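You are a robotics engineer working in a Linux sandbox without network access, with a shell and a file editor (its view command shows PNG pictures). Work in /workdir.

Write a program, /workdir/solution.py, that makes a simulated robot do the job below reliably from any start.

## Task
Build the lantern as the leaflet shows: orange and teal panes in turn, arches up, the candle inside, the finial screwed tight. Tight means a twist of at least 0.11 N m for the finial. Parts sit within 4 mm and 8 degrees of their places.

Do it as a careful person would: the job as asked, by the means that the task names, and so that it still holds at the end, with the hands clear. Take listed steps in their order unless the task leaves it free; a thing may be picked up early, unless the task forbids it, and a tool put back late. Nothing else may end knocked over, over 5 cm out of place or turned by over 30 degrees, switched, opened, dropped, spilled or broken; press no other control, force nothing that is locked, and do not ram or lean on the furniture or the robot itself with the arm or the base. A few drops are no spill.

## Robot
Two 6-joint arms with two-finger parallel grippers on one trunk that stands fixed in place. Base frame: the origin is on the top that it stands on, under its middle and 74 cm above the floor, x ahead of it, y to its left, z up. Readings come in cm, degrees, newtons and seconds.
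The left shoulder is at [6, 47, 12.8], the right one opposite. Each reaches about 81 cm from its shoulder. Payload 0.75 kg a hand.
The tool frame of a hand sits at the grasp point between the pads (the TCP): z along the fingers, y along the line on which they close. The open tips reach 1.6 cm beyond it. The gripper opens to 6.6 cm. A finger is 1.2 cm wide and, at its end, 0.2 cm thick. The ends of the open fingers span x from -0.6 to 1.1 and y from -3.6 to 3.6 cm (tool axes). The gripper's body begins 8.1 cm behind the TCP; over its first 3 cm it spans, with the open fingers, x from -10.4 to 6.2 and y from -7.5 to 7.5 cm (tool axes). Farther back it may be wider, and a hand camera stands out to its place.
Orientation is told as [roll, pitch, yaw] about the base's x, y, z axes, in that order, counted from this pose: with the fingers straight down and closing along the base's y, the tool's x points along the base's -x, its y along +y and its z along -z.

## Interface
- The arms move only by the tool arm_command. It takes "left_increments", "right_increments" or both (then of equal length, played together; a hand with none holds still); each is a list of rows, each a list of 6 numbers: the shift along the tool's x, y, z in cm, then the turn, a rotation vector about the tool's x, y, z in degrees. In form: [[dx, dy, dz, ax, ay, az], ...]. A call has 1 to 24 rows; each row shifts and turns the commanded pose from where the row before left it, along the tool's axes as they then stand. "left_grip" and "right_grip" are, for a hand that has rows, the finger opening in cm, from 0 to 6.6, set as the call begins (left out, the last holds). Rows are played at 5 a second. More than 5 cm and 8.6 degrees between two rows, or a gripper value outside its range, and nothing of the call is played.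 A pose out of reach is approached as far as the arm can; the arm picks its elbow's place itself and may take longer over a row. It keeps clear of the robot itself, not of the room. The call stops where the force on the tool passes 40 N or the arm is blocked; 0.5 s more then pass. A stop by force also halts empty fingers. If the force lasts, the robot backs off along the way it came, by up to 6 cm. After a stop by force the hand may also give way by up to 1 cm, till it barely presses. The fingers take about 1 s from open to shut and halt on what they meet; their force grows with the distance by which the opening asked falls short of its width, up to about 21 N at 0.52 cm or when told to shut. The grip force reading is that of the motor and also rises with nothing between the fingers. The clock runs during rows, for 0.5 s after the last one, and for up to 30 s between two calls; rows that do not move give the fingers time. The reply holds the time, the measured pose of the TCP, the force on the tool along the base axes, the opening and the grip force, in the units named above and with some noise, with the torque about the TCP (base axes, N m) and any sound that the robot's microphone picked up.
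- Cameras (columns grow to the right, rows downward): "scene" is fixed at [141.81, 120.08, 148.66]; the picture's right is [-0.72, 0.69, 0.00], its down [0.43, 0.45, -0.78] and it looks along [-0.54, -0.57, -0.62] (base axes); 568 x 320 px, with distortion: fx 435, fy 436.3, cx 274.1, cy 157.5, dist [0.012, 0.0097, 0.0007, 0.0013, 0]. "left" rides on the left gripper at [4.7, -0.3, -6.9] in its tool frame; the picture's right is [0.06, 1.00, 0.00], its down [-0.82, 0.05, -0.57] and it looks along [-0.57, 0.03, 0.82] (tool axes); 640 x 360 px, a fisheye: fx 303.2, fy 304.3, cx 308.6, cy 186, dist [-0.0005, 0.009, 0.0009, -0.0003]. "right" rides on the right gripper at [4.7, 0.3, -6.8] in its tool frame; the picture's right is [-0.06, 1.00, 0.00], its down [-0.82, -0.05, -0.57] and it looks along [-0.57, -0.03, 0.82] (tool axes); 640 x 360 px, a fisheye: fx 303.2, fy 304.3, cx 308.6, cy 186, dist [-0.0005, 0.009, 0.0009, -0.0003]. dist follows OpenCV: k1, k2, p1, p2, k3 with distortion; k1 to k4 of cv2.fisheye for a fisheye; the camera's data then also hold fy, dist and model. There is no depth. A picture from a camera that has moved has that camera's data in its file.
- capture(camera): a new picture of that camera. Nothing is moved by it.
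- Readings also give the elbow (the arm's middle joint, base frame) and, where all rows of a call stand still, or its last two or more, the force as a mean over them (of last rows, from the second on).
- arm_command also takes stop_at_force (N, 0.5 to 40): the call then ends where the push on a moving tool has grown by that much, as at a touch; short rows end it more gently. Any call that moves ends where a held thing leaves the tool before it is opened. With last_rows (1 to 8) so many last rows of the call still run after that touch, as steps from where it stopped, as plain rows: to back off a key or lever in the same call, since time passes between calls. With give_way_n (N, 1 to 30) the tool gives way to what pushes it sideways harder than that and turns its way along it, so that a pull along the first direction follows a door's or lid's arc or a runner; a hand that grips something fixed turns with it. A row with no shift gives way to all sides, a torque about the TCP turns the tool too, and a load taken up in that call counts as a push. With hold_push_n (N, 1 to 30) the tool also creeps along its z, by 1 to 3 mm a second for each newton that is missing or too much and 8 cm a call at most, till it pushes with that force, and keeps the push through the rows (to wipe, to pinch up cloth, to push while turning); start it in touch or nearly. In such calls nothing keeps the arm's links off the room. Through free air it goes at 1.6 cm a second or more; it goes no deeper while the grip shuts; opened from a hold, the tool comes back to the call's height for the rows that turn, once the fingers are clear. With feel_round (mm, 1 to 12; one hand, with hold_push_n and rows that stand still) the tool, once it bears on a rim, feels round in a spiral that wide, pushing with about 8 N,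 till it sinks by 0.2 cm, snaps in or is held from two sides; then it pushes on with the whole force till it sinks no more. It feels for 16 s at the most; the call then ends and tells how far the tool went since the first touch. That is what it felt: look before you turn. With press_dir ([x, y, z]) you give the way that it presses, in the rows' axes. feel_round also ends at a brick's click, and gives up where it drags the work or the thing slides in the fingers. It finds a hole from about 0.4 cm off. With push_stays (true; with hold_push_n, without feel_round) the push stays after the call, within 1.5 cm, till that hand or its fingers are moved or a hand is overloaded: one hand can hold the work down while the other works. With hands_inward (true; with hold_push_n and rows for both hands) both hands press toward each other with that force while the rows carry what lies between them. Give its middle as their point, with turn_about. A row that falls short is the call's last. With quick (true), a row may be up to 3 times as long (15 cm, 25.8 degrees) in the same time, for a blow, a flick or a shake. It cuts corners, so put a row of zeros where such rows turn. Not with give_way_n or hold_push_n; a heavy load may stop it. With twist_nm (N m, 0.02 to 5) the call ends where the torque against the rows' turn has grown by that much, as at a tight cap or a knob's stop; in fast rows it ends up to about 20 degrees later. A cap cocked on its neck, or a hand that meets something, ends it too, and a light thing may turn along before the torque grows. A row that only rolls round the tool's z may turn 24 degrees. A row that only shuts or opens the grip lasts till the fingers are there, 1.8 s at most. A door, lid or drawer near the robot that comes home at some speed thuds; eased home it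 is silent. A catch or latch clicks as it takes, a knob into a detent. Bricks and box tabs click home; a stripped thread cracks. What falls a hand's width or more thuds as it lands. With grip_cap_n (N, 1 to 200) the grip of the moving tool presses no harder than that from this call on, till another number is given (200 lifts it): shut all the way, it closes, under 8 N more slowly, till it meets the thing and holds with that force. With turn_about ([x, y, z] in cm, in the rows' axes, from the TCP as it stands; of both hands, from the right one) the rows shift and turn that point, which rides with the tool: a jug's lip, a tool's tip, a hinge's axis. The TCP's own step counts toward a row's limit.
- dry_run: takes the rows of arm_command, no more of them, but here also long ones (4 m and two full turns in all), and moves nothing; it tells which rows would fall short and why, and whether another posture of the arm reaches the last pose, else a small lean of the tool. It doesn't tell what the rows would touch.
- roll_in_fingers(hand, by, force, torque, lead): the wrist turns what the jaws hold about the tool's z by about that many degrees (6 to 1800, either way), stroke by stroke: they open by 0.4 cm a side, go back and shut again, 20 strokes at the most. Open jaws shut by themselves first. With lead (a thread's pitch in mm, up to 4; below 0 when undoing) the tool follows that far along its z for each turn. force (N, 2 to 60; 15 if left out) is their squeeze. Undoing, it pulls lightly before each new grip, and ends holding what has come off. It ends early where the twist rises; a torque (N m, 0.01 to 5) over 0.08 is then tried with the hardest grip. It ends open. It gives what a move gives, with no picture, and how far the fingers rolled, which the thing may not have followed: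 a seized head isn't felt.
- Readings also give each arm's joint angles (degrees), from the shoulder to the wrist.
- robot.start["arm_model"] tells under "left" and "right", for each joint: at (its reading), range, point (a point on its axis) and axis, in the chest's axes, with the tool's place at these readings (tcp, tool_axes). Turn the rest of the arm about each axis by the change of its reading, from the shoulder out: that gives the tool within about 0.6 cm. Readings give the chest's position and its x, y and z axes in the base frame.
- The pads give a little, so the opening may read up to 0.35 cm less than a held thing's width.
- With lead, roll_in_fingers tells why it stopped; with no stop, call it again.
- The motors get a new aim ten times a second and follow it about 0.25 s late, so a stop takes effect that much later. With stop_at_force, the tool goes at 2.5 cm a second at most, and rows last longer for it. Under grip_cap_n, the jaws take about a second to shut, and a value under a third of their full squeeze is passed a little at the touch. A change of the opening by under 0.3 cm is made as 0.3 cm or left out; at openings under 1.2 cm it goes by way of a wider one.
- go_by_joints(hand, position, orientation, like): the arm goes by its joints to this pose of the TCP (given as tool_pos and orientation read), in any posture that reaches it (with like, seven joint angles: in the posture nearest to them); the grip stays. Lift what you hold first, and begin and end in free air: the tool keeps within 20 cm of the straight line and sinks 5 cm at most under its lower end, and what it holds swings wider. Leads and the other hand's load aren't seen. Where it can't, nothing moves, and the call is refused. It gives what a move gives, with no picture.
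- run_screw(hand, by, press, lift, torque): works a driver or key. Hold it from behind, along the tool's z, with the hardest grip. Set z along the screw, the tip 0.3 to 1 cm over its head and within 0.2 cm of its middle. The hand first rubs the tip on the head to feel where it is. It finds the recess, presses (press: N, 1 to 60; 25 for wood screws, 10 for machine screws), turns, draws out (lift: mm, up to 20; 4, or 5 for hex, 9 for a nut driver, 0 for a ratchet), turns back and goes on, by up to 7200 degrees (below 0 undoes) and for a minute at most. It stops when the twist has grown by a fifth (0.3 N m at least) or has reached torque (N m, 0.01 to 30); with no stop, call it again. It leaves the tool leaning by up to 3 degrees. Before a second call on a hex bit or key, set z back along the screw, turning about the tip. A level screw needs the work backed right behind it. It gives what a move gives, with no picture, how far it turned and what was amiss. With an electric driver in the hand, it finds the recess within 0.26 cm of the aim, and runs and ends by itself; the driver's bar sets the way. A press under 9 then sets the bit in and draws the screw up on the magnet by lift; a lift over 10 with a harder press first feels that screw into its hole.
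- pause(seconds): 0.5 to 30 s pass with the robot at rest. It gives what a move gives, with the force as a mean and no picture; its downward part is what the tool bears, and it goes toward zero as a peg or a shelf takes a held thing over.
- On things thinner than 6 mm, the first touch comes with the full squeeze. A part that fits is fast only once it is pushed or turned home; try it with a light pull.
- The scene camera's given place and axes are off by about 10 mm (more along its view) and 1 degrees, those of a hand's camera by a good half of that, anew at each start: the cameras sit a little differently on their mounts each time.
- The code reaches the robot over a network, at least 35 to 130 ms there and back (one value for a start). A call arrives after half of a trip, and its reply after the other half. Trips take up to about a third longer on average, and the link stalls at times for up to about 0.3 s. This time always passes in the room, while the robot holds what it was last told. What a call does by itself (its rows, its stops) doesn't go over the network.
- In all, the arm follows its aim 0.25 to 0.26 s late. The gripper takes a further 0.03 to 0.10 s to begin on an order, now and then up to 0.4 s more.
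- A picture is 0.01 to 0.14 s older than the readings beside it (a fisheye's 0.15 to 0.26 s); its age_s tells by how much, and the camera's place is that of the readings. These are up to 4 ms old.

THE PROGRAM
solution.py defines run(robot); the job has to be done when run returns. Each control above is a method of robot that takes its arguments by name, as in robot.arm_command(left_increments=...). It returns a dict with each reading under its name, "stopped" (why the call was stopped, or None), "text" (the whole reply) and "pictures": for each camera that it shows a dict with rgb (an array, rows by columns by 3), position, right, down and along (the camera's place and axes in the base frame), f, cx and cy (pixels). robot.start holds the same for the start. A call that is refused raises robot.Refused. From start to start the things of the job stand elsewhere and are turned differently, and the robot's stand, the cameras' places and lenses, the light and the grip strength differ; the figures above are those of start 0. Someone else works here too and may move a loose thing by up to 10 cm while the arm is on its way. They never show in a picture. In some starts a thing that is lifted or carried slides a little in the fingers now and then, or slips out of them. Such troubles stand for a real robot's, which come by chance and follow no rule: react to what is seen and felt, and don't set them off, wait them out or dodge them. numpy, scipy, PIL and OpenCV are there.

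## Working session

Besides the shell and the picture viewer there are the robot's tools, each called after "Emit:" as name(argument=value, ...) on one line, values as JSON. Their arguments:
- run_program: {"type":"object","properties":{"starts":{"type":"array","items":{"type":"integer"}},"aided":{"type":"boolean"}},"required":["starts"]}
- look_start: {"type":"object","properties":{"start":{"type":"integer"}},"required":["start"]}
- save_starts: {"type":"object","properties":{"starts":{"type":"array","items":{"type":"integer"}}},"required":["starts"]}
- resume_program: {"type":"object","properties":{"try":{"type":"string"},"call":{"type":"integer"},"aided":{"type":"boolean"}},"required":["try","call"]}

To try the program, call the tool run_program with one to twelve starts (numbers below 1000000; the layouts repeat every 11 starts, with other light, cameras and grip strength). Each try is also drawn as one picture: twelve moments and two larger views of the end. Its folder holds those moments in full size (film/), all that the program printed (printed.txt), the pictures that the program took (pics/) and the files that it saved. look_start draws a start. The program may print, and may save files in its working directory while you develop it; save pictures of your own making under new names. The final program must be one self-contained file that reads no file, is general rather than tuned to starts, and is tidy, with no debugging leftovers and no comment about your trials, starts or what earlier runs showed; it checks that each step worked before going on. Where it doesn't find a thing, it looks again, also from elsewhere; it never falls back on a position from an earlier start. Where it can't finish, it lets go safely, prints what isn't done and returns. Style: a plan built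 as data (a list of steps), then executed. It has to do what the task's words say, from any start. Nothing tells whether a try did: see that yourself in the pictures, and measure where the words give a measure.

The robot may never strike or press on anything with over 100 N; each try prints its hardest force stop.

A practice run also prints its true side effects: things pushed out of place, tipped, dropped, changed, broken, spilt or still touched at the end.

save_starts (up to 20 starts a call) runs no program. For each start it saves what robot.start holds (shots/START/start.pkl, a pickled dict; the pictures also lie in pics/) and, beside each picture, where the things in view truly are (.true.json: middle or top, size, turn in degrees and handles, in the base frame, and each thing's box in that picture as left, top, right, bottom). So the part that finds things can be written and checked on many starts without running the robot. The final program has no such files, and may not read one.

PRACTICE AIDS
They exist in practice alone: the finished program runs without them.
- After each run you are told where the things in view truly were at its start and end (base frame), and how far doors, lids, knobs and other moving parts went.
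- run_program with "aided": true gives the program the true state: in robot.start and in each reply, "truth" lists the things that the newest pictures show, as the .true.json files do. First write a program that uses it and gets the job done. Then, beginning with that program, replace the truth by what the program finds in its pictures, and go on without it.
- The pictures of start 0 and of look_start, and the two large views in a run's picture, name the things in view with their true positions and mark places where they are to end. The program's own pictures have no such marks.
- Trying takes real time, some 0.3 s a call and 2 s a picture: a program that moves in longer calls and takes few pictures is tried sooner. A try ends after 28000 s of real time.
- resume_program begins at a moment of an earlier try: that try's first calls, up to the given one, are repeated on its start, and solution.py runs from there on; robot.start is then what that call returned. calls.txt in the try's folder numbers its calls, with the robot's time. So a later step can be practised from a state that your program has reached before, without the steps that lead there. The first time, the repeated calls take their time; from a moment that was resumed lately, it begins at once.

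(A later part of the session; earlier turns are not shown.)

```bash
cd /workdir && cat src/h_builder.py
```

```text
# ----------------------------------------------------------------------------
# The kinds of parts: how each is held and how deep it goes in
# ----------------------------------------------------------------------------

ANY_YAW = range(0, 360, 15)
ANY_PITCH = (0, 5, -5, 10, -10, 15, -15, 20, -20, 25, 30)


class Kind:
    def __init__(self, name, shape, height, width, depth, grip_height, opening,
                 pivot=0.0, back=0.0, yaws=ANY_YAW, pitches=ANY_PITCH):
        self.name, self.shape, self.height, self.width, self.depth = name, shape, height, width, depth
        self.grip_height, self.opening, self.pivot, self.back = grip_height, opening, pivot, back
        self.yaws, self.pitches = yaws, pitches
        self.hover = height - grip_height + 1.5    # this far above the grasp the fingers are clear

    def grasp(self, yaw, pitch):
        """The pose of the fingertips in the part's frame."""
        return hand_pose(0, 0, self.grip_height + self.pivot, yaw, pitch) @ shift(self.back, 0, self.pivot)


CANDLE_KIND = Kind("candle", CANDLE, 7.8, 3.62, 1.47, 3.6, 5.6)
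POST_KIND = Kind("post", POST, POST_HEIGHT, 1.67, 1.7, 9.7, 3.4)
PANE_KIND = Kind("pane", PANE, PANE_HEIGHT, 0.18, 11.0, 7.2, 1.4, pivot=2.6, yaws=(0, 180), pitches=(0, 5, -5, 10, -10, 15, -15, 20, 25))
ROOF_KIND = Kind("roof", ROOF, 8.1, 2.9, 1.0, 5.9, 5.0, pitches=(0, 5, -5, 10, -10, 15))
FINIAL_KIND = Kind("finial", FINIAL, 3.8, 2.58, 0.8, 0.35, 4.6, back=FINGERTIP[0, 3])


class Load:
    """A part in a hand: its kind, its pose in the hand, and the pose it was taken from."""

    def __init__(self, kind, held, origin):
        self.kind, self.held, self.origin = kind, held, origin


# ----------------------------------------------------------------------------
# The workbench: what stands where, and looking for it
# ----------------------------------------------------------------------------

POST_TOP = SOCKETS[0][2, 3] + POST_HEIGHT
LOOKOUTS = [[(10, 26, 90), (14, 24, 135), (18, 21, 180), (30, 24, 180), (30, 6, 180)],   # x, out to the side, yaw
            [(22, 24, 90), (8, 20, 150), (25, 28, 50), (20, 20, 0), (24, 10, 120)]]
AROUND_BASE = [(140, 4, 17), (140, 2, 10), (70, 5, 17), (70, 2, 10), (0, 2, 10), (0, 4, 17)]   # yaw, set back, height
FOUND = 0.55                               # the share of its edges that shows a thing is there


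class Bench:
    def __init__(self, robot):
        self.robot = robot
        self.arms = [Arm(robot, "left"), Arm(robot, "right")]
        self.base = Thing("base", BASE, 60)
        self.block = Thing("post block", BLOCK, 360, enumerate((POST, seat) for seat in BLOCK_SEATS))
        self.rack = Thing("pane rack", RACK, 180, enumerate((PANE, seat) for seat in RACK_SEATS))
        self.roof = Thing("roof", ROOF, 60)
        self.finial = Thing("finial", FINIAL, 0)
        self.candle = Thing("candle", CANDLE, 0)
        self.loose = [self.rack, self.block, self.roof, self.finial, self.candle]
        self.things = [self.base, *self.loose, Thing("mast", MAST, 0, pose=np.eye(4))]
        self.colours = {}                  # of the panes in the rack
        self.tallest = POST_TOP

    def look(self, arm):
        return View(self.robot.capture(camera=arm.side)["pictures"][arm.side], arm)

    def solids(self, but=None, key=None, grow=0.0):
        """The solids of everything on the table, but for one thing or one of its parts."""
        return [s for thing in self.things if thing is not but or key is not None
                for s in thing.solids(grow, without=[key] * (thing is but))]

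    def make_way(self, arm):
        other = self.arms[arm is self.arms[0]]
        if np.linalg.norm((other.pose - self.rest(other))[:3, 3]) > 3:
            self.park(other)

    def go(self, arm, T, **options):
        """Take the hand, with what it holds, over everything to a pose."""
        self.make_way(arm)
        arm.travel(T, self.tallest + 2 + (arm.load.kind.grip_height if arm.load else 0), **options)

    @staticmethod
    def rest(arm):
        return hand_pose(27, -30 * arm.sign, 26, -10 * arm.sign)

    def park(self, arm):
        arm.travel(self.rest(arm), self.tallest + 2)

    def arm_for(self, thing):
        return self.arms[int(thing.pose[1, 3] < 0)]

    def look_round(self, arm, lookouts):
        views = []
        for x, y, yaw in lookouts:
            self.go(arm, hand_pose(x, -arm.sign * y, 27, arm.sign * yaw, 15), still=1)
            views.append(self.look(arm))
        return views

    def locate(self, thing, views):
        """Search some views for a thing; tells whether it was found."""
        results = []
        for arm in self.arms:
            own = [view for view in views if view.arm is arm]
            sides = sorted((-46 * arm.sign, (14 if thing is self.base else 3) * arm.sign))
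            if own:
                results.append(find(thing, own, (-8, sides[0]), (40, sides[1]), self.solids(thing)))
        share, fits = max(results, key=lambda result: result[0])
        if share > FOUND:
            thing.pose = level(max((fit for _, fit in fits), key=lambda fit: fit.count).pose)
        note("  locate", thing.name, round(share, 2), None if thing.pose is None else thing.pose[:2, 3])
        return share > FOUND

    def seek(self, thing, rounds=LOOKOUTS):
        """Look for a thing from more and more places till it is found."""
        arms = self.arms if thing.pose is None or thing.pose[1, 3] > 0 else self.arms[::-1]
        for lookouts in rounds:
            for arm in arms:
                if not (arm.load and arm.load.kind is ROOF_KIND) and self.locate(thing, self.look_round(arm, lookouts)):
                    return
        raise Trouble("the %s is not to be seen" % thing.name)

    def sight(self, view, thing, blockers=(), yaw=4):
        """Set a thing's pose by a near view; tells whether it is still about where it was."""
        blockers = self.solids(thing, grow=0.1) + list(blockers)
        sigma = [1, 1, 0.5, 0.7, 0.7, 3 if thing.symmetry else 0]
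        shape = thing.shape()
        fit = view.fit(shape, thing.pose, sigma, blockers, prior=level(thing.pose))
        if fit.share < 0.75 or np.linalg.norm(fit.pose[:3, 3] - thing.pose[:3, 3]) > 0.15:
            offsets = changes((1.8, 0.15), (1.8, 0.15), (0.6, 0.3), yaw=(yaw * bool(thing.symmetry), 2))
            wide = view.search(shape, level(thing.pose), offsets, sigma, blockers, keep=2)
            fit = max(fit, wide, key=lambda f: f.count * f.share)
        note("  sight", thing.name, round(fit.share, 2), fit.count, to_vector(inverse(thing.pose) @ fit.pose))
        if fit.share > FOUND and fit.count > 25:
            thing.pose = fit.pose
        return fit.share > FOUND and fit.count > 25

    def circle_base(self, arm, sightings):
        """Look at the base from all round, for the calibration."""
        for yaw, back, height in AROUND_BASE:
            for attempt in range(3):
                x, y, _ = self.base.pose[:3, 3] - polar(back, yaw * arm.sign)
                self.go(arm, hand_pose(x, y, height, yaw * arm.sign), still=1)
                view = self.look(arm)
                fit = view.search(BASE, self.base.pose, changes((2.5, 0.25), (2.5, 0.25), (1, 0.5), yaw=(4, 2)),
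                                  [2, 2, 2, 4, 4, 4], blur=2.5, keep=2)
                if fit.share > FOUND:
                    sightings[-1].append((view, fit))
                    break
                self.seek(self.base)
                sightings.append([])

    def survey(self):
        """Calibrate both arms and find everything."""
        views, sightings = [], [[]]
        for arm in sorted(self.arms, key=lambda a: -abs(a.pose[1, 3])):
            self.park(arm)
        for arm in self.arms:
            own = self.look_round(arm, LOOKOUTS[0])
            calibrate_eye(arm, own)
            if not self.locate(self.base, own[-1:]):
                self.seek(self.base)
            self.circle_base(arm, sightings)
            views += own
        self.base.pose = calibrate_joints(sightings)
        for view in views:
            view.locate()
        for arm in self.arms:
            arm.room = room_beside(arm, [view for view in views if view.arm is arm])
        note("  room", [arm.room for arm in self.arms])
        for thing in [thing for thing in self.loose if not self.locate(thing, views)]:
            self.seek(thing, LOOKOUTS[::-1])
        self.sort_panes([view for view in views if view.arm is self.arm_for(self.rack)])

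    def sort_panes(self, views):
        """Tell the three orange panes from the three teal ones."""
        seen = tints(views, self.rack)
        if len(seen) < 5:
            seen.update(tints(self.look_round(self.arm_for(self.rack), LOOKOUTS[1]), self.rack))
        if len(seen) < 5:
            raise Trouble("the colours of the panes are not to be seen")
        middle = (min(seen.values()) + max(seen.values())) / 2
        order = sorted(self.rack.parts, key=lambda key: seen.get(key, middle))
        self.colours = dict(zip(order, ["orange"] * 3 + ["teal"] * 3))


# ----------------------------------------------------------------------------
# Taking parts and putting them in
# ----------------------------------------------------------------------------

HOVER = 0.8                                # a part is brought at least this high over the mouth of its seat
NUDGES = [(0, 0), (0, 0), *polar(0.12, np.arange(0, 360, 120))[:, :2], *polar(0.2, np.arange(60, 360, 120))[:, :2]]


class Hands(Bench):
    def grasps(self, arm, thing, key, kind, seats, pitches):
        """The ways to hold a part both where it is and on one of the seats, the least awkward first."""
        part = thing.pose_of(key)
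        points, obstacles = hand_points(kind.opening), Obstacles(self.solids(thing, key))
        near = [other.top() for other in self.things[:-1] if other.pose is not None and other is not self.base
                and np.linalg.norm(other.pose[:2, 3] - part[:2, 3]) < 22]
        rise = np.array([0, 0.5, 1]) * max(max(near, default=0) + 1 - part[2, 3], kind.hover)
        queue = sorted(((pitch / 8) ** 2, "take", yaw, pitch, 0) for pitch in pitches for yaw in kind.yaws)
        while queue and queue[0][0] < np.inf:
            cost, stage, yaw, pitch, k = heapq.heappop(queue)
            grasp = kind.grasp(yaw, pitch)
            if stage == "take":
                heapq.heappush(queue, (cost + awkwardness(arm, part @ grasp, rise, points, obstacles), "put", yaw, pitch, 0))
            elif stage == "put":
                costs = [awkwardness(arm, self.base.pose @ seat @ grasp, (0, kind.depth + HOVER), points, obstacles)
                         for seat in seats]
                heapq.heappush(queue, (cost + min(costs), "done", yaw, pitch, np.argmin(costs)))
            else:
                note("  grasp", round(cost, 1), pitch, yaw)
                yield grasp, seats[k]

    def best_grasp(self, arm, thing, key, kind, seats, pitches):
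        """The best grasp, with its seat, that the robot's own body leaves room for."""
        self.make_way(arm)
        for grasp, seat in self.grasps(arm, thing, key, kind, seats, pitches):
            if arm.gets_to(shift(z=-0.4) @ thing.pose_of(key) @ grasp, self.tallest + 2):
                return grasp, seat
        return None, None

    def choose_grasp(self, arm, thing, key, kind, seats, pitches=None):
        """A grasp and its seat; the arm leans out further only where nothing else will do."""
        room = arm.room
        for arm.room in np.arange(room, MOST_ROOM + 0.1, 1.5):
            grasp, seat = self.best_grasp(arm, thing, key, kind, seats, pitches or kind.pitches)
            if grasp is not None:
                return grasp, seat
        arm.room = room
        raise Trouble("there is no way to reach the %s" % kind.name)

    def see_part(self, view, thing, key, kind):
        """The pose of a part that stands in a holder."""
        if key is None:
            return thing.pose
        offsets = changes(yaw=(60 * (kind is POST_KIND), 6))
        blockers = self.solids(thing, key, 0.05)
        sigma = [0.03, 0.1, 0.02, 1, 0.1, 2] if kind is PANE_KIND else [0.1, 0.1, 0.05, 1, 1, 4]
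        fit = view.search(kind.shape, thing.pose_of(key), offsets, sigma, blockers, keep=min(len(offsets), 2))
        note("  part", round(fit.share, 2), fit.count, to_vector(inverse(thing.pose_of(key)) @ fit.pose))
        return fit.pose

    def fetch(self, thing, key, kind, seats, pitches=None):
        """Take a part. Gives the arm that holds it and the seat that suits the grasp."""
        for attempt in range(5):
            arm = self.arm_for(thing)
            grasp, seat = self.choose_grasp(arm, thing, key, kind, seats, pitches)
            above = shift(z=kind.hover)
            self.go(arm, above @ thing.pose_of(key) @ grasp, still=1, grip=kind.opening)
            view = self.look(arm)
            if not self.sight(view, thing):
                self.seek(thing)
                continue
            part = self.see_part(view, thing, key, kind)
            twist = yaw_of(inverse(thing.pose_of(key)) @ part)
            if abs(twist) > 12:
                thing.parts[key] = kind.shape, thing.parts[key][1] @ turn(2, twist)
                continue
            if np.linalg.norm((above @ part @ grasp - arm.pose)[:2, 3]) > 0.3:
                arm.settle(above @ part @ grasp, across=0.15, along=0.6, tries=2)
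            arm.move(shift(z=0.6) @ part @ grasp, pace=1.5)
            arm.settle(part @ grasp, across=0.1, tries=3)
            arm.grip(0)
            note("  width", arm.width, to_vector(inverse(part @ grasp) @ arm.pose))
            if abs(arm.width - kind.width) < 0.4:
                slack = to_vector(grasp @ inverse(arm.pose) @ part)
                arm.load = Load(kind, inverse(grasp) @ from_vector(slack * ([1, 0, 1, 0, 1, 0] if kind is PANE_KIND else 1)), part)
                thing.remove(key)
                return arm, seat
            self.let_go(arm, kind)
        raise Trouble("the %s could not be taken" % kind.name)

    def let_go(self, arm, kind):
        """Open the fingers and rise clear of the part."""
        arm.relax()
        arm.grip(kind.opening)
        arm.load = None
        arm.move(arm.raised(arm.pose, arm.pose[2, 3] + kind.hover), still=1)

    def see_load(self, view, load, pushed=False):
        """Measure how a part sits in the hand; gives its solids."""
        before = load.held
        pane = load.kind is PANE_KIND
        if pane:
            load.held = inverse(view.hand) @ pane_in_plane(view, view.hand @ load.held, pushed)
        shape = Shape().add(load.kind.shape, inverse(PADS) @ load.held)
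        sigma = [0, 0.05, 0, 0.5, 0, 1] if pane else [0.3, 0.1, 0.3, 1, 2, 3]
        fit = view.fit(shape, view.hand @ PADS, sigma)
        if not pane:
            wide = view.search(shape, view.hand @ PADS, changes(x=(0.6, 0.15), z=(1.5, 0.1), pitch=(10, 1)), sigma, keep=2)
            fit = wide if wide.count * wide.share > 1.08 * fit.count * fit.share else fit
        load.held = inverse(view.hand) @ fit.pose @ inverse(PADS) @ load.held
        note("  held", round(fit.share, 2), fit.count, to_vector(inverse(PADS) @ load.held @ inverse(before) @ PADS))
        if fit.share < 0.45:
            raise Trouble("the %s is not to be seen in the hand" % load.kind.name)
        return moved_solids(view.hand @ load.held, load.kind.shape.solids, 0.08)

    def offset(self, arm, seat):
        """How far the part in the hand is from its seat."""
        return to_vector(inverse(self.base.pose @ seat) @ arm.pose @ arm.load.held)

    def carrying(self, arm, seat, height):
        """The pose of the hand that has its part this high over a seat."""
        return self.base.pose @ seat @ shift(z=height) @ inverse(arm.load.held)

    def hovering(self, arm, seat):
        T = self.carrying(arm, seat, arm.load.kind.depth + HOVER)
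        return arm.raised(T, T[2, 3] + 0.6)

    def line_up(self, arm, seat, nudge, first):
        """Bring the part just over the mouth of its seat, by sight."""
        load, depth = arm.load, arm.load.kind.depth
        for attempt in range(3):
            if first or attempt:
                self.go(arm, self.hovering(arm, seat), still=1)
            view = self.look(arm)
            solids = self.see_load(view, load, not first)
            if load.kind is ROOF_KIND or self.sight(view, self.base, solids):
                break
            self.seek(self.base)
        else:
            raise Trouble("the lantern is not to be seen")
        note("  hover", self.offset(arm, seat))
        arm.settle(self.carrying(arm, seat @ shift(*nudge), depth + 0.35), load.held[:3, 3], 0.055, 0.25, 5)
        note("  settled", self.offset(arm, seat))

    def sink(self, arm, seat, height):
        """Lower the part gently towards a height over its seat; tells whether it got about there."""
        for extra in (0.0, 0.45):
            arm.move(self.carrying(arm, seat, height - extra), pace=0.5 + 0.2 * abs(self.offset(arm, seat)[2] - height), learn=0)
            note("  sink", round(height, 2), self.offset(arm, seat), arm.reply["stopped"] or "")
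            if self.offset(arm, seat)[2] < height + 0.25:
                return True
        return False

    def peck(self, arm, seat):
        """Try the mouth of a seat lightly. A pane that meets a post turns in the fingers, so it is looked at."""
        kind = arm.load.kind
        entered = self.sink(arm, seat, kind.depth - 0.6)
        if kind is not PANE_KIND:
            return entered
        self.see_load(self.look(arm), arm.load, pushed=True)
        corners = apply(inverse(self.base.pose @ seat) @ arm.pose @ arm.load.held, [[2.85, 0, 0], [-2.85, 0, 0]])
        note("  corners", corners[:, 2] - kind.depth)
        return entered and corners[:, 2].max() < kind.depth - 0.22

    def insert(self, arm, seat):
        """Put the part in the hand into its seat: go down only if it enters the mouth."""
        depth = arm.load.kind.depth
        steps = np.linspace(depth - 0.6, 0, int(depth / 3) + 2)[1:]
        for count, nudge in enumerate(NUDGES):
            self.line_up(arm, seat, nudge, count == 0)
            aim = seat @ shift(*nudge)
            if self.peck(arm, aim):
                if all(self.sink(arm, aim, height) for height in steps) or self.offset(arm, seat)[2] < 0.15 * depth:
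                    return
            arm.move(self.hovering(arm, seat), pace=1.2, still=1)
        raise Trouble("the %s does not go into its place" % arm.load.kind.name)

    def check(self, arm, kind, key, seat):
        """Look at a part that was put in, and note it as a part of the lantern."""
        if kind is PANE_KIND:
            inward = self.base.pose[:3, 3] - (self.base.pose @ seat)[:3, 3]
            arm.move(clear_of_mast(shift(*inward[:2], 0.5) @ arm.pose), still=1)
        view = self.look(arm)
        self.base.parts[key] = kind.shape, seat
        self.sight(view, self.base)
        fit = view.search(kind.shape, self.base.pose @ seat, changes(z=(1.2, 0.1)), [0.1, 0.1, 0.5, 1, 1, 3],
                          self.solids(self.base, key, 0.03), keep=2)
        miss = to_vector(inverse(self.base.pose @ seat) @ fit.pose)
        note("  check", round(fit.share, 2), fit.count, miss)
        return fit

    def add(self, thing, key, kind, name, seats):
        """Take a part, put it on one of the seats of the lantern and check it."""
        arm, seat = self.fetch(thing, key, kind, seats)
        self.insert(arm, seat)
        self.let_go(arm, kind)
        return self.check(arm, kind, name, seat)
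```

```bash
cd /workdir && cat src/i_steps.py dev/log.py dev/main.py dev/build.sh dev/off.py dev/sim.py dev/stats.py
```

```text
# ----------------------------------------------------------------------------
# The steps of the leaflet
# ----------------------------------------------------------------------------

ROOF_SEAT = 12.6
FINIAL_SEATS = [upright(0, 0, ROOF_SEAT + COLLAR_TOP, yaw) for yaw in range(0, 360, 30)]
STROKE = 150                               # the last joint turns this far either way
TIGHT = 0.2                                # N m over the wrist's own friction


class Builder(Hands):
    def base_goal(self):
        """Where the base should stand for each arm to reach its seats; None if it stands well enough."""
        others, rim = Obstacles(self.solids(self.base)), outline(hexagon(9, 0.5), 2.0, 0.01)[:, :3]
        panes, posts = (self.arm_for(thing).shoulder * [1, 1, 0] for thing in (self.rack, self.block))
        now, moves, turns = self.base.pose, grid(span(6, 0.5), span(12, 0.5), [0.0]), span(24, 3)
        centres, costs = now[:3, 3] * [1, 1, 0] + moves, []
        towards = np.degrees(np.arctan2(*(panes - centres).T[1::-1]))
        for angle in turns:
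            yaw = yaw_of(now) + angle
            aslant = np.radians(30 - np.abs(wrap(yaw - towards, 60)))    # the farthest pane; a slant lets the hand lean
            farthest = np.linalg.norm(panes - centres, axis=1) + 5.6 * (np.cos(aslant) - np.sin(aslant))
            gaps = others.gaps((centres[:, None] + apply(turn(2, yaw), rim)).reshape(-1, 3)).reshape(len(moves), -1).min(1)
            costs.append(2 * np.maximum(farthest - 49.7, 0) ** 2 + 9 * np.maximum(17 - centres[:, 0], 0) ** 2
                         + 2 * np.maximum(np.linalg.norm(posts - centres, axis=1) - 49.7, 0) ** 2
                         + 25 * np.maximum(1.4 - gaps, 0) ** 2 + 0.03 * np.sum(moves ** 2, 1) + 0.4 * np.sqrt(abs(angle)))
        i, j = np.unravel_index(np.argmin(costs), np.shape(costs))
        stay = costs[len(turns) // 2][len(moves) // 2]
        note("  goal", moves[j], turns[i], round(costs[i][j], 1), round(stay, 1))
        return shift(*moves[j]) @ now @ turn(2, turns[i]) if stay > costs[i][j] + 1.5 else None

    def base_handle(self, arm, goal):
        """A grasp on the base, its width, and the move that it makes: the ring slides it, a socket swings it round."""
        now = self.base.pose
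        angle = yaw_of(inverse(now) @ goal)
        if abs(angle) < 8:
            return hand_pose(0, 0, 1.3, 60 * arm.sign - yaw_of(now)), 4.74, inverse(now) @ goal
        points, obstacles, ways = hand_points(4.2), Obstacles(self.solids(self.base)), []
        for k, yaw in grid(np.arange(6), [-90, 90]):
            grasp, pivot = turn(2, 60 * k) @ hand_pose(SOCKET_RADIUS, 0, 1.3, yaw), turn(2, 60 * k) @ shift(-4.9)
            move = pivot @ turn(2, angle) @ inverse(pivot)
            cost = sum(awkwardness(arm, T @ grasp, (0, 7), points, obstacles) for T in (now, now @ move))
            ways.append((cost + 3 * np.linalg.norm((now @ move - goal)[:2, 3]), grasp, 2.6, move))
        return min(ways, key=lambda way: way[0])[1:]

    def set_base(self):
        """Slide the base to where both arms reach it."""
        for attempt in range(5):
            goal = self.base_goal()
            if goal is None:
                return
            arm = self.arm_for(self.base)
            grasp, width, move = self.base_handle(arm, goal)
            self.go(arm, shift(z=7) @ self.base.pose @ grasp, still=1, grip=width + 1.5)
            if not self.sight(self.look(arm), self.base):
                self.seek(self.base)
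                continue
            arm.settle(shift(z=2) @ self.base.pose @ grasp, across=0.15, along=0.5, tries=2)
            arm.settle(self.base.pose @ grasp, across=0.25, along=0.3, tries=2)
            note("  base grip", arm.grip(0))
            if abs(arm.width - width) < 0.4:
                grasp = inverse(self.base.pose) @ arm.pose
                target = self.base.pose @ move @ grasp
                for push in range(3):
                    arm.move(target, pace=1.0)
                    if np.linalg.norm((target - arm.pose)[:2, 3]) < 0.4:
                        break
                arm.relax()
                self.base.pose = level(arm.pose @ inverse(grasp))
                note("  slid", push, to_vector(inverse(target) @ arm.pose))
            arm.grip(width + 1.5)
            arm.move(shift(z=7) @ arm.pose, still=1)
            if not self.sight(self.look(arm), self.base, yaw=12):
                self.seek(self.base)

    def add_candle(self):
        self.add(self.candle, None, CANDLE_KIND, "candle", [upright(0, 0, 0.8, yaw) for yaw in range(0, 360, 30)])

    def add_post(self):
        """The next post goes into the free socket farthest from the arm, so that none is in the way later."""
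        shoulder = self.arm_for(self.block).shoulder
        socket = max((k for k in range(6) if ("post", k) not in self.base.parts),
                     key=lambda k: np.linalg.norm((self.base.pose @ SOCKETS[k])[:3, 3] - shoulder))
        key = max(self.block.parts, key=lambda k: np.linalg.norm(self.block.pose_of(k)[:3, 3] - shoulder))
        self.add(self.block, key, POST_KIND, ("post", socket), [SOCKETS[socket] @ turn(2, 120 * k) for k in range(3)])

    def add_pane(self, colour):
        """Orange panes go into the even slots, teal ones into the odd."""
        slot = next(k for k in range(colour == "teal", 6, 2) if ("pane", k) not in self.base.parts)
        key = min((k for k in self.rack.parts if self.colours[k] == colour), key=lambda k: abs(self.rack.pose_of(k)[1, 3]))
        self.add(self.rack, key, PANE_KIND, ("pane", slot), [SLOTS[slot], SLOTS[slot] @ turn(2, 180)])

    def add_roof(self):
        """The roof hides the lantern from the hand that holds it, so the empty hand looks first."""
        seats = [upright(0, 0, ROOF_SEAT, 60 * k) for k in range(6)]
        for attempt in range(3):
            arm = self.arm_for(self.roof)
            grasp, seat = self.choose_grasp(arm, self.roof, None, ROOF_KIND, seats)
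            self.go(arm, self.base.pose @ seat @ shift(z=ROOF_KIND.depth + HOVER + 0.3) @ grasp, still=1, grip=ROOF_KIND.opening)
            if self.sight(self.look(arm), self.base):
                break
            self.seek(self.base)
        self.add(self.roof, None, ROOF_KIND, "roof", seats)
        self.tallest = ROOF_SEAT + ROOF_KIND.height

    def bring_finial_near(self):
        """Where the hand can only take the finial aslant, set it down where it can take it from straight above."""
        arm = self.arm_for(self.finial)
        if self.best_grasp(arm, self.finial, None, FINIAL_KIND, FINIAL_SEATS, [0])[0] is not None:
            return
        spots = grid(np.arange(2, 31), -arm.sign * np.arange(12, 42), [1.0])
        spots = spots[np.hypot(*(spots - arm.shoulder)[:, :2].T) > 27]
        room = np.minimum(Obstacles(self.solids(self.finial)).gaps(spots), 6)
        spot = spots[np.argmax(room + 0.4 * np.minimum(np.linalg.norm(spots - self.base.pose[:3, 3], axis=1), 23))]
        places = [inverse(self.base.pose) @ upright(*spot[:2], 0, yaw) for yaw in range(0, 360, 30)]
        arm, place = self.fetch(self.finial, None, FINIAL_KIND, places)
        self.go(arm, self.carrying(arm, place, 2))
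        self.sink(arm, place, 0.5)
        self.sink(arm, place, -0.1)
        self.finial.pose = level(arm.pose @ arm.load.held)
        self.let_go(arm, FINIAL_KIND)

    def wound_back(self, arm, height, held):
        """The pose of the hand over the stud with its last joint at the start of a stroke."""
        poses = [self.base.pose @ FINIAL_SEATS[0] @ upright(0, 0, height, yaw) @ inverse(held) for yaw in range(0, 360, 4)]
        angles = [np.inf if q is None else arm.sign * q[5] for q in map(arm.joints_for, poses)]
        return poses[np.argmin(np.abs(np.array(angles) + STROKE))]

    def add_finial(self):
        self.bring_finial_near()
        arm, _ = self.fetch(self.finial, None, FINIAL_KIND, FINIAL_SEATS, [0])
        seat = inverse(self.base.pose) @ self.wound_back(arm, 0, arm.load.held) @ arm.load.held
        for count, nudge in enumerate(NUDGES):
            self.line_up(arm, seat, nudge, count == 0)
            self.sink(arm, seat @ shift(*nudge), 0.5)
            view = self.look(arm)
            self.sight(view, self.base, self.see_load(view, arm.load, True))
            miss = self.offset(arm, seat)
            note("  on stud", miss)
            if np.hypot(*miss[:2]) < 0.15 and miss[2] < 0.85 and np.hypot(*miss[3:5]) < 3.5:
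                break
            arm.move(self.hovering(arm, seat), pace=1.2, still=1)
        else:
            raise Trouble("the finial does not go onto its stud")
        self.screw(arm)
        self.let_go(arm, FINIAL_KIND)
        self.base.parts["finial"] = FINIAL, seat
        self.tallest = seat[2, 3] + FINIAL_KIND.height

    def stroke(self, arm, idle):
        """One clockwise stroke, in small steps once the twist rises. Tells whether the finial got tight."""
        while arm.angle < STROKE - 1:
            free = arm.spin(min(arm.angle + 75, STROKE), 3.5, twist_nm=0.1)
            if free and (len(idle) < 4 or arm.twist < np.median(idle) + 0.09):
                idle.append(arm.twist)
                continue
            note("  rises", np.round(idle[-6:], 2), arm.q[5].round(1), arm.twist, arm.reply["stopped"])
            friction = np.median(idle or [0.1])
            for step in range(14):
                if arm.twist > friction + TIGHT:
                    return True
                if step > 5 and arm.twist < friction + 0.06 or arm.angle > STROKE + 12:
                    break
                arm.spin(arm.angle + 0.7)
                note("   ", arm.q[5].round(1), arm.twist)
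        return False

    def screw(self, arm):
        """Turn the finial stroke by stroke till it is tight."""
        idle, held = [], inverse(FINIAL_KIND.grasp(0, 0))
        for stroke in range(16):
            if self.stroke(arm, idle):
                note("  tight", stroke, arm.angle.round())
                return
            arm.relax()
            arm.grip(3.8)
            arm.spin(-STROKE)
            miss = arm.settle(self.wound_back(arm, max(0.5 - 0.06 * stroke, 0.15), held), across=0.1, along=0.2, tries=4)
            note("  stroke", stroke, arm.grip(0), miss)
            if abs(arm.width - FINIAL_KIND.width) > 0.2:
                raise Trouble("the finial has left its stud")
        raise Trouble("the finial does not get tight")

    def straighten_roof(self):
        """Tightening may turn the roof on the posts; turn it back by its collar."""
        arm = min(self.arms, key=lambda a: abs(a.pose[1, 3]))
        seat = self.base.pose @ self.base.parts["roof"][1]
        top = Shape().add(ROOF).add(FINIAL, shift(z=COLLAR_TOP))
        for attempt in range(4):
            grasp = ROOF_KIND.grasp(60 * arm.sign - yaw_of(seat), 0)
            self.go(arm, arm.raised(seat @ grasp, self.tallest + 1.5), still=1, grip=ROOF_KIND.opening)
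            view = self.look(arm)
            roof = view.search(top, seat, changes((0.6, 0.2), (0.6, 0.2), yaw=(28, 2)), [0.5, 0.5, 0.5, 1, 1, 5])
            miss = to_vector(inverse(seat) @ roof.pose)
            note("  roof", round(roof.share, 2), roof.count, miss)
            if abs(miss[5]) < 3:
                return
            goal = shift(*(roof.pose - seat)[:3, 3]) @ seat @ grasp
            arm.move(shift(z=0.8) @ goal, pace=1.5)
            arm.settle(goal, across=0.1, tries=3)
            if abs(arm.grip(0) - ROOF_KIND.width) < 0.2:
                arm.spin(arm.angle + miss[5] * 1.1, 1.0)
            arm.relax()
            arm.grip(ROOF_KIND.opening)
        raise Trouble("the roof does not sit straight")

    def clear_hands(self):
        for arm in self.arms:
            self.park(arm)


PLAN = [("look round", Builder.survey, ()),
        ("set the base", Builder.set_base, ()),
        ("the candle", Builder.add_candle, ()),
        *[("post %d" % n, Builder.add_post, ()) for n in range(1, 7)],
        *[("%s pane %d" % (colour, n), Builder.add_pane, (colour,)) for colour in ("orange", "teal") for n in (1, 2, 3)],
        ("the roof", Builder.add_roof, ()),
        ("the finial", Builder.add_finial, ()),
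        ("straighten the roof", Builder.straighten_roof, ()),
        ("clear the hands", Builder.clear_hands, ())]


# ---- development harness ----
import pickle, copy, traceback, time
np.set_printoptions(suppress=True, precision=2, linewidth=170)
LOG = dict(calls=[], views=[], states=[])
class Proxy:
    def __init__(s, robot, first=0): s._r, s.n, s.last = robot, first, robot.start; s.start, s.Refused = robot.start, robot.Refused
    def __getattr__(s, name):
        def call(**kw):
            r = getattr(s._r, name)(**kw); s.n += 1
            LOG['calls'].append((s.n, name, kw, {k: v for k, v in r.items() if k != 'pictures'}))
            s.last = r
            if r.get('stopped'): note('  STOPPED', r['stopped'])
            odd = [l for l in r['text'].split('\n') if l and not l.startswith(('left_', 'right_', 'time', 'chest', 'truth', 'left joints', 'right joints'))]
            if odd and name != 'capture': LOG.setdefault('odd', []).append((s.n, odd))
            return r
        return call
_init, _fit = View.__init__, View.fit
def _init2(self, picture, arm):
    _init(self, picture, arm)
    self.rec = dict(n=getattr(arm.robot, 'n', 0), side=arm.side, q=self.q, width=self.width, errors=arm.errors.copy(), eye=arm.eye.copy(), fits=[], shoulder=arm.shoulder,
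                    pic={k: v for k, v in picture.items() if k != 'rgb'}, truth=getattr(arm.robot, 'last', {}).get('truth'))
    self.rec['load'] = arm.load and (arm.load.kind.name, arm.load.held.copy())
    LOG['views'].append(self.rec)
def _fit2(self, shape, T, *a, **k):
    f = _fit(self, shape, T, *a, **k)
    name = [n for n, s in globals().items() if s is shape]
    self.rec['fits'].append((name[0] if name else getattr(shape, 'name', None), inverse(self.camera) @ f.pose, f.share, f.count))
    return f
View.__init__, View.fit = _init2, _fit2
def dump(): pickle.dump(LOG, open('log.pkl', 'wb')); open('notes.txt', 'w').write('\n'.join(NOTES) + '\n')
def note(*words): NOTES.append(('%d' % CUR[0].n) + ' '.join(str(w) for w in words))
CUR = []
vnote = note
def _plain(o, memo):
    if isinstance(o, (Arm, Thing, Builder)):
        if id(o) not in memo:
            memo[id(o)] = d = {'__cls': type(o).__name__}; d.update({k: _plain(v, memo) for k, v in o.__dict__.items()})
        return memo[id(o)]
    if isinstance(o, Proxy): return '__robot'
    if isinstance(o, (Shape, Kind)): return '__g' + [n for n, g in globals().items() if g is o][0]
    if isinstance(o, (list, tuple)): return type(o)(_plain(x, memo) for x in o)
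    if isinstance(o, dict): return {k: _plain(v, memo) for k, v in o.items() if k != 'pictures'}
    if isinstance(o, View): return None
    return o
def _rich(o, memo, robot):
    if isinstance(o, dict) and '__cls' in o:
        if id(o) not in memo:
            c = globals()[o['__cls']]; memo[id(o)] = x = c.__new__(c); x.__dict__.update({k: _rich(v, memo, robot) for k, v in o.items() if k != '__cls'})
        return memo[id(o)]
    if isinstance(o, str) and o == '__robot': return robot
    if isinstance(o, str) and o.startswith('__g'): return globals()[o[3:]]
    if isinstance(o, (list, tuple)): return type(o)(_rich(x, memo, robot) for x in o)
    if isinstance(o, dict): return {k: _rich(v, memo, robot) for k, v in o.items()}
    return o
def save(b, tag):
    LOG['states'].append((b.robot.n, tag, pickle.dumps(_plain(b, {})))); NOTES.append('== state %d %s t=%.0f' % (b.robot.n, tag, max(a.reply['time'] for a in b.arms)))
def restore(robot, run, n, start='*'):
    import glob
    S = pickle.load(open(glob.glob('/workdir/runs/%03d_start%s/log.pkl' % (run, start))[0], 'rb'))['states']; robot.n = n
    return _rich(pickle.loads([s for s in S if s[0] == n][-1][2]), {}, robot)
def truth(b, name, near=99):
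    return [(t['centre'], t['yaw'], t['tilt'], t['foot_top_z']) for t in b.robot.last.get('truth', []) if name in t['name'] and abs(t['centre'][1]) < near]
def extra(arm): return [l for l in arm.reply['text'].split('\n') if not l.startswith(('left_', 'right_', 'time', 'chest', 'left joints', 'right joints'))]
def run(robot):
    robot = Proxy(robot); CUR[:] = [robot]; LOG['start'] = dict(robot.start, pictures={k: {a: c for a, c in p.items() if a != 'rgb'} for k, p in robot.start['pictures'].items()})
    try: main(robot)
    except Exception: note(traceback.format_exc()); print([n for n in NOTES if '--' in n[:6]][-1:], traceback.format_exc()[-260:])
    finally: dump()
def main(robot):
    b = Builder(robot); go_on(b, 0)
def go_on(b, first):
    for k, (name, step, args) in list(enumerate(PLAN))[first:]:
        note('--', name); step(b, *args); b.step = k; save(b, name)
    print('DONE')
#!/bin/bash
cd /workdir; cat src/a_geom.py src/a_dev.py src/[b-y]_*.py dev/log.py dev/main.py $1 > solution.py; python -c "import ast;ast.parse(open('solution.py').read())"
import os
if os.path.exists('/workdir/tmp/m.png'): os.remove('/workdir/tmp/m.png')
import glob, pickle, copy, json, sys, os
for _f in sorted(glob.glob('/workdir/src/[a-y]_*.py')): exec(compile(open(_f).read(), _f, 'exec'))
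def note(*a): print(*a)
np.set_printoptions(suppress=True, precision=3, linewidth=160)
class FakeRobot:
    def __init__(s, start): s.start = start
def shots(n): return pickle.load(open('/workdir/shots/%d/start.pkl' % n, 'rb'))
def old_views(run, start):
    rb = FakeRobot(shots(start)); arms = {s: Arm(rb, s) for s in ('left', 'right')}; V = {}
    for n, r in pickle.load(open('/workdir/runs/%s/log.pkl' % run, 'rb')):
        side = list(r['pictures'])[0]; arms[side].take(r['move']); V[n] = View(r['pictures'][side], arms[side]); V[n].truth = r.get('truth')
    return arms, V
def overlay(v, items, sc=2, crop=None, gamma=0.7, blockers=None):
    im = cv2.resize(np.clip(255 * (v.rgb[:, :, ::-1] / 255.) ** gamma, 0, 255).astype(np.uint8), None, fx=sc, fy=sc, interpolation=cv2.INTER_CUBIC)
    allp = []
    for (shape, T), col in zip(items, [(0, 255, 0), (255, 0, 255), (255, 255, 0), (0, 0, 255)] * 9):
        E = v.visible(shape, T, v.fingers if blockers is None else blockers); uv = v.project(apply(T, E[:, :3])); allp.append(uv)
        for u in uv: cv2.circle(im, tuple(int(x) for x in ((u + .5) * sc - .5) * 16), 13, col, -1, cv2.LINE_AA, 4)
    if crop is not None:
        if len(crop) == 2:
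            c = (np.vstack(allp).min(0) + np.vstack(allp).max(0)) / 2 if len(np.vstack(allp)) else np.array([320, 180])
            x0 = int(np.clip(c[0] - crop[0] / 2, 0, 640 - crop[0])); y0 = int(np.clip(c[1] - crop[1] / 2, 0, 360 - crop[1])); crop = (x0, y0, x0 + crop[0], y0 + crop[1])
        im = im[int(crop[1] * sc):int(crop[1] * sc) + int((crop[3] - crop[1]) * sc), int(crop[0] * sc):int(crop[0] * sc) + int((crop[2] - crop[0]) * sc)]
    return im
def sheet(ims, cols, path='/workdir/tmp/m.png'):
    h = max(i.shape[0] for i in ims); w = max(i.shape[1] for i in ims)
    ims = [cv2.copyMakeBorder(i, 0, h - i.shape[0], 0, w - i.shape[1], 0) for i in ims]
    while len(ims) % cols: ims.append(np.zeros_like(ims[0]))
    cv2.imwrite(path, np.vstack([np.hstack(ims[i:i + cols]) for i in range(0, len(ims), cols)]))
def cal_views():
    arms, V = old_views('005_start4', 4)
    for s, (e, eye) in pickle.load(open('/workdir/tmp/cal4.pkl', 'rb')).items(): arms[s].errors, arms[s].eye = e, eye
    for v in V.values(): v.locate()
    return arms, V
def zoom(v, point, w, h, sc, items=(), gamma=0.7):
    c = v.project(np.array(point, float)); x0 = int(np.clip(c[0] - w / 2, 0, 640 - w)); y0 = int(np.clip(c[1] - h / 2, 0, 360 - h))
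    return overlay(v, items, sc, (x0, y0, x0 + w, y0 + h), gamma)
def load(run, start=None):
    """views of a logged run, by call number"""
    run = glob.glob('/workdir/runs/%03d_start%s' % (run, '*' if start is None else start))[0]; L = pickle.load(open(run + '/log.pkl', 'rb')); rb = FakeRobot(shots(0))
    if L.get('start') and 'arm_model' in L['start'] and L['start']['pictures']: rb = FakeRobot(L['start'])
    L['dir'] = run
    caps = [c[0] for c in L['calls'] if c[1] == 'capture']; allf = sorted(glob.glob(run + '/pics/*.png'), key=lambda f: int(os.path.basename(f).split('_')[0]))
    files = dict(zip(caps, allf[len(allf) - len(caps):]))
    class VS(dict):
        def __missing__(s, n):
            r = recs[n]; a = Arm(rb, r['side']); a.q, a.width, a.errors, a.eye = r['q'], r['width'], r['errors'], r['eye']
            if 'shoulder' in r: a.shoulder = r['shoulder']
            v = View(dict(r['pic'], rgb=cv2.imread(files[n] if n in files else '%s/pics/000_%s.png' % (run, r['side']))[:, :, ::-1].copy()), a); v.rec = r; s[n] = v
            return v
    recs = {r['n']: r for r in L['views']}; V = VS(); V.ns = sorted(recs); V.recs = recs
    return L, V
def fitted(v, last=True):
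    F = [f for f in v.rec['fits'] if f[0] in globals()]
    best = {}
    for f in F: best[f[0], tuple(np.round((v.camera @ f[1])[:2, 3] / 2.5))] = f
    return [(globals()[f[0]], v.camera @ f[1]) for f in best.values()]
def show(V, ns, cols=2, sc=1.25, crop=None, fits=True):
    ims = []
    for n in ns:
        im = overlay(V[n], fitted(V[n]) if fits else [], sc, crop).copy()
        cv2.putText(im, '%d ' % n + ' '.join('%s %.2f' % (f[0], f[2]) for f in V[n].rec['fits'][-3:]), (3, 14), 0, 0.45, (0, 255, 255), 1); ims.append(im)
    sheet(ims, cols)

def replay(run, start):
    """fresh arms and views (sharing the arms) of a logged run"""
    L, V = load(run, start); b = Builder(FakeRobot(L['start'])); arms = {a.side: a for a in b.arms}; out = []
    for r in L['views']:
        a = arms[r['side']]; a.q, a.width = r['q'], r['width']
        rgb = V[r['n']].rgb if r['n'] else cv2.imread('%s/pics/000_%s.png' % (L['dir'], r['side']))[:, :, ::-1].copy()
        v = View(dict(r['pic'], rgb=rgb), a); v.rec = r; out.append(v)
    tr = {}
    for r in L['views']:
        for t in r['truth'] or []: tr[t['name'], round(t['centre'][0]), round(t['centre'][1])] = t
    return b, out, list(tr.values())
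def held_poses(L, V, kindname='PANE'):
    pass
"""kinematic dry run of the planner: perfect arm, perfect sight"""
exec(open('/workdir/dev/off.py').read())
import time
LAY={}; V=len(sys.argv)>2
for st in range(110,121):
    L=pickle.load(open('/workdir/runs/028_start%d/log.pkl'%st,'rb')); tr={}
    for t in L['start']['truth']+[t for r in L['views'] for t in r['truth'] or []]: tr[t['name'], round(t['centre'][0]), round(t['centre'][1])] = t
    tr=list(tr.values()); g=lambda n:[t for t in tr if n in t['name']]; P=lambda n:upright(*np.mean([t['centre'][:2] for t in g(n)],0),0,g(n)[0]['yaw'])
    LAY[st%11]=dict(start=L['start'],base=P('lantern base'),candle=P('candle'),finial=P('finial'),roof=P('roof'),block=P('lantern post'),rack=P(' pane'))
class Sim(Builder):
    def look(s,arm): return arm
    def sight(s,*a,**k): return True
    def see_part(s,v,thing,key,kind): s.kind=kind; s.ex=(thing,key); return thing.pose_of(key)
    def see_load(s,*a): return []
    def check(s,arm,kind,key,seat): s.base.parts[key]=kind.shape,seat
    def peck(s,arm,seat): return s.sink(arm,seat,arm.load.kind.depth-.6)
    def screw(s,*a): pass
    def straighten_roof(s): pass
    def locate(s,*a): return True
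def play(self,aims,grip=None,**o):
    b=self.b
    if grip is not None: self.width=grip if grip else (b.kind.width if b.kind else self.width-1.5)
    obs=Obstacles(b.solids(*b.ex) if b.ex[1] in b.ex[0].parts or b.ex[1] is None else b.solids()); hp=hand_points(self.width); other=b.arms[self is b.arms[0]]
    for aim in aims:
        for q in np.linspace(self.q,aim,3)[1:]:
            P=self.pose_at(q); b.gap=min(b.gap,obs.gaps(apply(P,hp)).min()) if b.kind else b.gap; b.lean[self.sign>0]=max(b.lean[self.sign>0],self.lean(q))
            if V and b.kind and obs.gaps(apply(P,hp)).min()<-0.25: print('   hand',b.step,P[:3,3].round(1),apply(P,hp)[obs.gaps(apply(P,hp)).argmin()].round(1),obs.gaps(apply(P,hp)).min().round(1))
            if V and self.load and np.linalg.norm((P-self.pose)[:2,3])>0.3:
                pts=apply(P@self.load.held,self.load.kind.shape.lines[::3,:3]); g=obs.gaps(pts)
                if g.min()<0.3: print('   load',b.step,P[:3,3].round(1),pts[g.argmin()].round(1),g.min().round(1))
            if self.load and np.linalg.norm((P-self.pose)[:2,3])>0.3: b.lgap=min(b.lgap,obs.gaps(apply(P@self.load.held,self.load.kind.shape.lines[::3,:3])).min())
            b.agap=min(b.agap,np.linalg.norm(apply(P,hp)[:,None]-apply(other.pose,hp)[None],axis=2).min())
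        self.q=self.aim=aim.copy()
    self.reply={'stopped':None}; return True
Arm.play=play; Arm.gets_to=lambda *a: True
def simulate(k,lay,verbose=False):
    global note
    out=[]; note=lambda *a:out.append(a)
    b=Sim(FakeRobot(lay['start'])); b.kind=None; b.ex=(Thing('',MAST,0),None); b.lean=[0,0]; b.agap=99; b.gap=b.lgap=9
    for n in ('base','candle','finial','roof','block','rack'): getattr(b,n).pose=lay[n].copy()
    for a in b.arms: a.b=b
    b.colours={i:'orange' if r<3 else 'teal' for r,i in enumerate(sorted(range(6),key=lambda i:abs(b.rack.pose_of(i)[1,3])))}
    for a in sorted(b.arms,key=lambda a:-abs(a.pose[1,3])): b.park(a)
    for a in b.arms:
        for l in LOOKOUTS: b.look_round(a,l)
    line='%s survey lean %.1f'%(k,max(b.lean))
    for a in b.arms: a.room=MOST_ROOM if -a.sign*lay['start']['pictures']['scene']['position'][1]>70 else 10 if (a is b.arm_for(b.rack))!=(k==7) else 13.5
    line+=' room%s'%[a.room for a in b.arms]; t0=time.time()
    for name,f,args in PLAN[1:]:
        b.gap=b.lgap=9; out.clear(); b.step=name
        try: getattr(b,f.__name__)(*args)
        except Trouble as e: import traceback; line+=' TROUBLE %s %s'%(name,[(f.name,f.lineno) for f in traceback.extract_tb(e.__traceback__)][2:]); break
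        G=[o for o in out if o[0]=='  grasp']
        if name=='set the base': line+=' base%s'%np.r_[b.base.pose[:2,3],wrap(yaw_of(b.base.pose)-yaw_of(lay['base']))].round(1)
        elif G: line+=' %s%s:%.0f/p%d'%(name.split()[-1][0] if name[:3]=='the' else name[0],'*'*(len(G)-1),G[-1][1],G[-1][2])+('!h%.1f'%b.gap if b.gap<0.25 else '')+('!l%.1f'%b.lgap if b.lgap<0.3 else '')
    print(line,'lean',np.round(b.lean,1),'arms %.0f'%b.agap,'%.0fs'%(time.time()-t0),flush=True)
if __name__=='__main__':
    for k in eval(sys.argv[1]): simulate(k,LAY[k])
import sys, re, glob, numpy as np, collections
np.set_printoptions(suppress=True, precision=2, linewidth=170)
def rows(pats):
    for pat in pats:
        for f in sorted(glob.glob('/workdir/runs/%s/notes.txt' % pat)):
            step = ''
            for l in open(f):
                m = re.match(r'(\d+)-- (.*)', l)
                if m: step = re.sub(r'orange |teal |the | \d', '', m.group(2)); continue
                m = re.match(r'(\d+)  ([a-z][a-z ]*[a-z]) ([-\d. ]*)\[([^\]]*)\]', l)
                if m:
                    try: yield f.split('/')[3], int(m.group(1)), step, m.group(2), [float(x) for x in m.group(3).split()], np.array([float(x) for x in m.group(4).split()])
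                    except ValueError: pass
if __name__ == '__main__':
    D = collections.defaultdict(list)
    for run, n, step, what, pre, v in rows(sys.argv[2:]):
        if re.match(sys.argv[1], what) and what != 'pane': D[step, what + (' %.1f' % pre[0] if what == 'sink' else '')].append(np.r_[pre[:1] or [0], v])
    for k, v in sorted(D.items()):
        v = np.array(v); print('%-28s n=%3d' % (' '.join(k), len(v)), 'min0 %.2f' % v[:, 0].min(), 'med', np.median(v[:, 1:], 0), 'maxdev', np.abs(v - np.median(v, 0)).max(0)[1:])
```

```bash
cd /workdir && ls runs/034_start220 runs/034_start222; tail -5 runs/034_start220/calls.txt; cat runs/034_start220/printed.txt; for s in 222 223 225 226 230; do echo "=== $s"; sed -n '/set the base/,/the candle/p' runs/034_start$s/notes.txt | cut -c1-170; done
```

```text
runs/034_start220:
calls.txt
film
film.png
pics
printed.txt
solution.py

runs/034_start222:
calls.txt
film
film.png
log.pkl
notes.txt
pics
printed.txt
solution.py
56 128.8 s arm_command
57 129.6 s arm_command
58 130.6 s arm_command
59 132.1 s arm_command
60 132.2 s capture
=== 222
47-- set the base
47  goal [2. 8. 0.] 15 3.8 200.7
49  sight base 0.99 237 [ 0.13  0.06  0.06  0.09  0.21 -0.  ]
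52  base grip 2.16
55  sight base 0.98 236 [-0.03 -0.01  0.01 -0.05  0.    0.05]
55  goal [2. 8. 0.] 15 3.6 195.3
57  sight base 0.99 235 [ 0.01 -0.   -0.01  0.03  0.01 -0.  ]
60  base grip 2.16
63  sight base 0.98 236 [ 0.01  0.01  0.01 -0.05  0.02 -0.04]
63  goal [2. 8. 0.] 15 3.6 194.5
65  sight base 0.99 235 [ 0.   -0.01  0.01  0.04  0.01 -0.03]
68  base grip 2.16
71  sight base 0.98 235 [-0.03  0.02  0.    0.01  0.    0.04]
71  goal [2. 8. 0.] 15 3.6 195.3
73  sight base 0.98 234 [ 0.01 -0.02 -0.02  0.03 -0.03  0.05]
76  base grip 2.16
79  sight base 0.99 236 [ 0.    0.02 -0.01 -0.   -0.02 -0.03]
79  goal [2. 8. 0.] 15 3.6 195.0
81  sight base 0.99 236 [ 0.04 -0.01  0.02  0.02 -0.08 -0.02]
84  base grip 2.16
87  sight base 0.98 234 [-0.04 -0.01 -0.01 -0.08  0.11 -0.04]
== state 87 set the base t=180
87-- the candle
=== 223
47-- set the base
47  goal [ 1.5 -5.5  0. ] -9 2.2 88.1
50  sight base 0.95 209 [-0.05 -0.05  0.05  0.11  0.12 -0.  ]
54  base grip 2.16
57  sight base 0.93 211 [ 0.04  0.01 -0.    0.13 -0.08  0.09]
57  goal [ 1.5 -5.5  0. ] -9 2.2 87.1
59  sight base 0.95 211 [ 0.01  0.04 -0.05 -0.12 -0.1  -0.07]
62  base grip 2.16
65  sight base 0.93 214 [-0.01 -0.02  0.06  0.12 -0.01  0.  ]
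65  goal [ 1.5 -5.5  0. ] -9 2.2 87.5
67  sight base 0.94 212 [ 0.    0.   -0.05 -0.02  0.03 -0.02]
70  base grip 2.16
73  sight base 0.94 214 [-0.03  0.01  0.02  0.07  0.07  0.03]
73  goal [ 1.5 -5.5  0. ] -9 2.2 88.0
75  sight base 0.97 219 [ 0.02 -0.01 -0.04 -0.17 -0.04 -0.03]
78  base grip 2.16
81  sight base 0.94 218 [ 0.02  0.03  0.06  0.14 -0.04  0.03]
81  goal [ 1.5 -5.5  0. ] -9 2.2 88.3
83  sight base 0.93 206 [-0.01 -0.05 -0.06 -0.13  0.01 -0.02]
86  base grip 2.16
89  sight base 0.95 209 [-0.02  0.05  0.06  0.02  0.11  0.04]
== state 89 set the base t=175
89-- the candle
=== 225
47-- set the base
47  goal [-0.5 -4.5  0. ] 15 7.7 85.2
51  sight base 0.93 230 [ 0.05 -0.04  0.02 -0.53 -0.13  0.29]
55  base grip 2.15
58  sight base 0.92 222 [ 0.05  0.07 -0.01 -0.03  0.08 -0.1 ]
58  goal [-0.5 -4.5  0. ] 15 7.8 87.1
61  sight base 0.97 236 [ 0.02  0.    0.03  0.78 -0.25 -0.15]
64  base grip 2.15
67  sight base 0.97 231 [-0.04 -0.03  0.04 -0.06  0.03 -0.1 ]
67  goal [-0.5 -4.5  0. ] 15 7.8 87.2
70  sight base 0.92 226 [ 0.05  0.06 -0.11 -0.54  0.17  0.31]
73  base grip 2.15
76  sight base 0.91 222 [ 0.03  0.06  0.05 -0.12  0.05 -0.06]
76  goal [-0.5 -5.   0. ] 12 7.7 89.9
79  sight base 0.97 238 [-0.01 -0.01  0.05  0.71 -0.26 -0.2 ]
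82  base grip 2.15
85  sight base 0.96 228 [-0.02 -0.   -0.    0.03  0.04 -0.05]
85  goal [-0.5 -5.   0. ] 12 7.7 89.9
88  sight base 0.9 223 [ 0.03  0.   -0.08 -0.67  0.2   0.26]
91  base grip 2.15
94  sight base 0.93 228 [ 0.03  0.03  0.03 -0.13 -0.1  -0.  ]
== state 94 set the base t=206
94-- the candle
=== 226
47-- set the base
47  goal [0.  3.5 0. ] 24 6.9 108.5
49  sight base 0.98 236 [-0.    0.06 -0.02  0.01  0.36  0.1 ]
52  base grip 2.16
55  sight base 0.97 233 [ 0.01 -0.01 -0.    0.05  0.04 -0.07]
55  goal [0.  3.5 0. ] 24 7.3 107.0
57  sight base 0.97 234 [ 0.01  0.   -0.05 -0.04 -0.11  0.06]
60  base grip 2.16
63  sight base 0.95 232 [-0.01 -0.03  0.06  0.04  0.19 -0.14]
63  goal [0.  3.5 0. ] 24 7.1 108.2
65  sight base 0.97 234 [-0.   -0.02 -0.03 -0.   -0.12  0.02]
68  base grip 2.16
71  sight base 0.96 230 [ 0.01 -0.03  0.03  0.02 -0.01 -0.18]
71  goal [0.  3.5 0. ] 24 6.8 109.8
73  sight base 0.98 235 [-0.01  0.   -0.05 -0.06 -0.02  0.08]
76  base grip 2.16
79  sight base 0.96 234 [ 0.01 -0.02  0.01  0.03  0.06 -0.11]
79  goal [0.  3.5 0. ] 24 6.8 110.4
81  sight base 0.95 230 [0.01 0.01 0.02 0.   0.06 0.07]
85  base grip 2.16
88  sight base 0.95 230 [-0.03 -0.02  0.   -0.01 -0.02 -0.11]
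== state 88 set the base t=174
88-- the candle
=== 230
57-- set the base
57  goal [-1.  5.  0.] -24 2.8 132.6
60  sight base 0.92 240 [-0.07 -0.    0.03 -0.05 -0.    0.08]
63  base grip 2.18
66  sight base 0.92 240 [ 0.01 -0.05  0.01 -0.11 -0.03 -0.03]
66  goal [-1.   5.5  0. ] -21 2.8 134.5
68  sight base 0.93 242 [-0.03  0.02 -0.02  0.14  0.09 -0.06]
71  base grip 2.18
74  sight base 0.91 236 [ 0.04 -0.    0.03 -0.1  -0.11  0.06]
74  goal [-1.5  5.5  0. ] -21 2.8 133.9
76  sight base 0.92 242 [-0.05 -0.01 -0.06  0.11  0.04 -0.05]
79  base grip 2.18
82  sight base 0.9 233 [ 0.    0.02  0.04 -0.09 -0.04  0.06]
82  goal [-1.   5.5  0. ] -21 2.8 133.8
84  sight base 0.92 237 [ 0.05  0.   -0.03  0.08 -0.06  0.  ]
87  base grip 2.18
90  sight base 0.93 243 [-0.03 -0.03  0.04 -0.01  0.05  0.01]
90  goal [-1.   5.5  0. ] -21 2.8 134.7
92  sight base 0.93 244 [-0.01  0.04 -0.03  0.06 -0.02 -0.04]
95  base grip 2.18
98  sight base 0.93 239 [-0.02  0.    0.03 -0.07  0.01 -0.03]
== state 98 set the base t=190
98-- the candle
```

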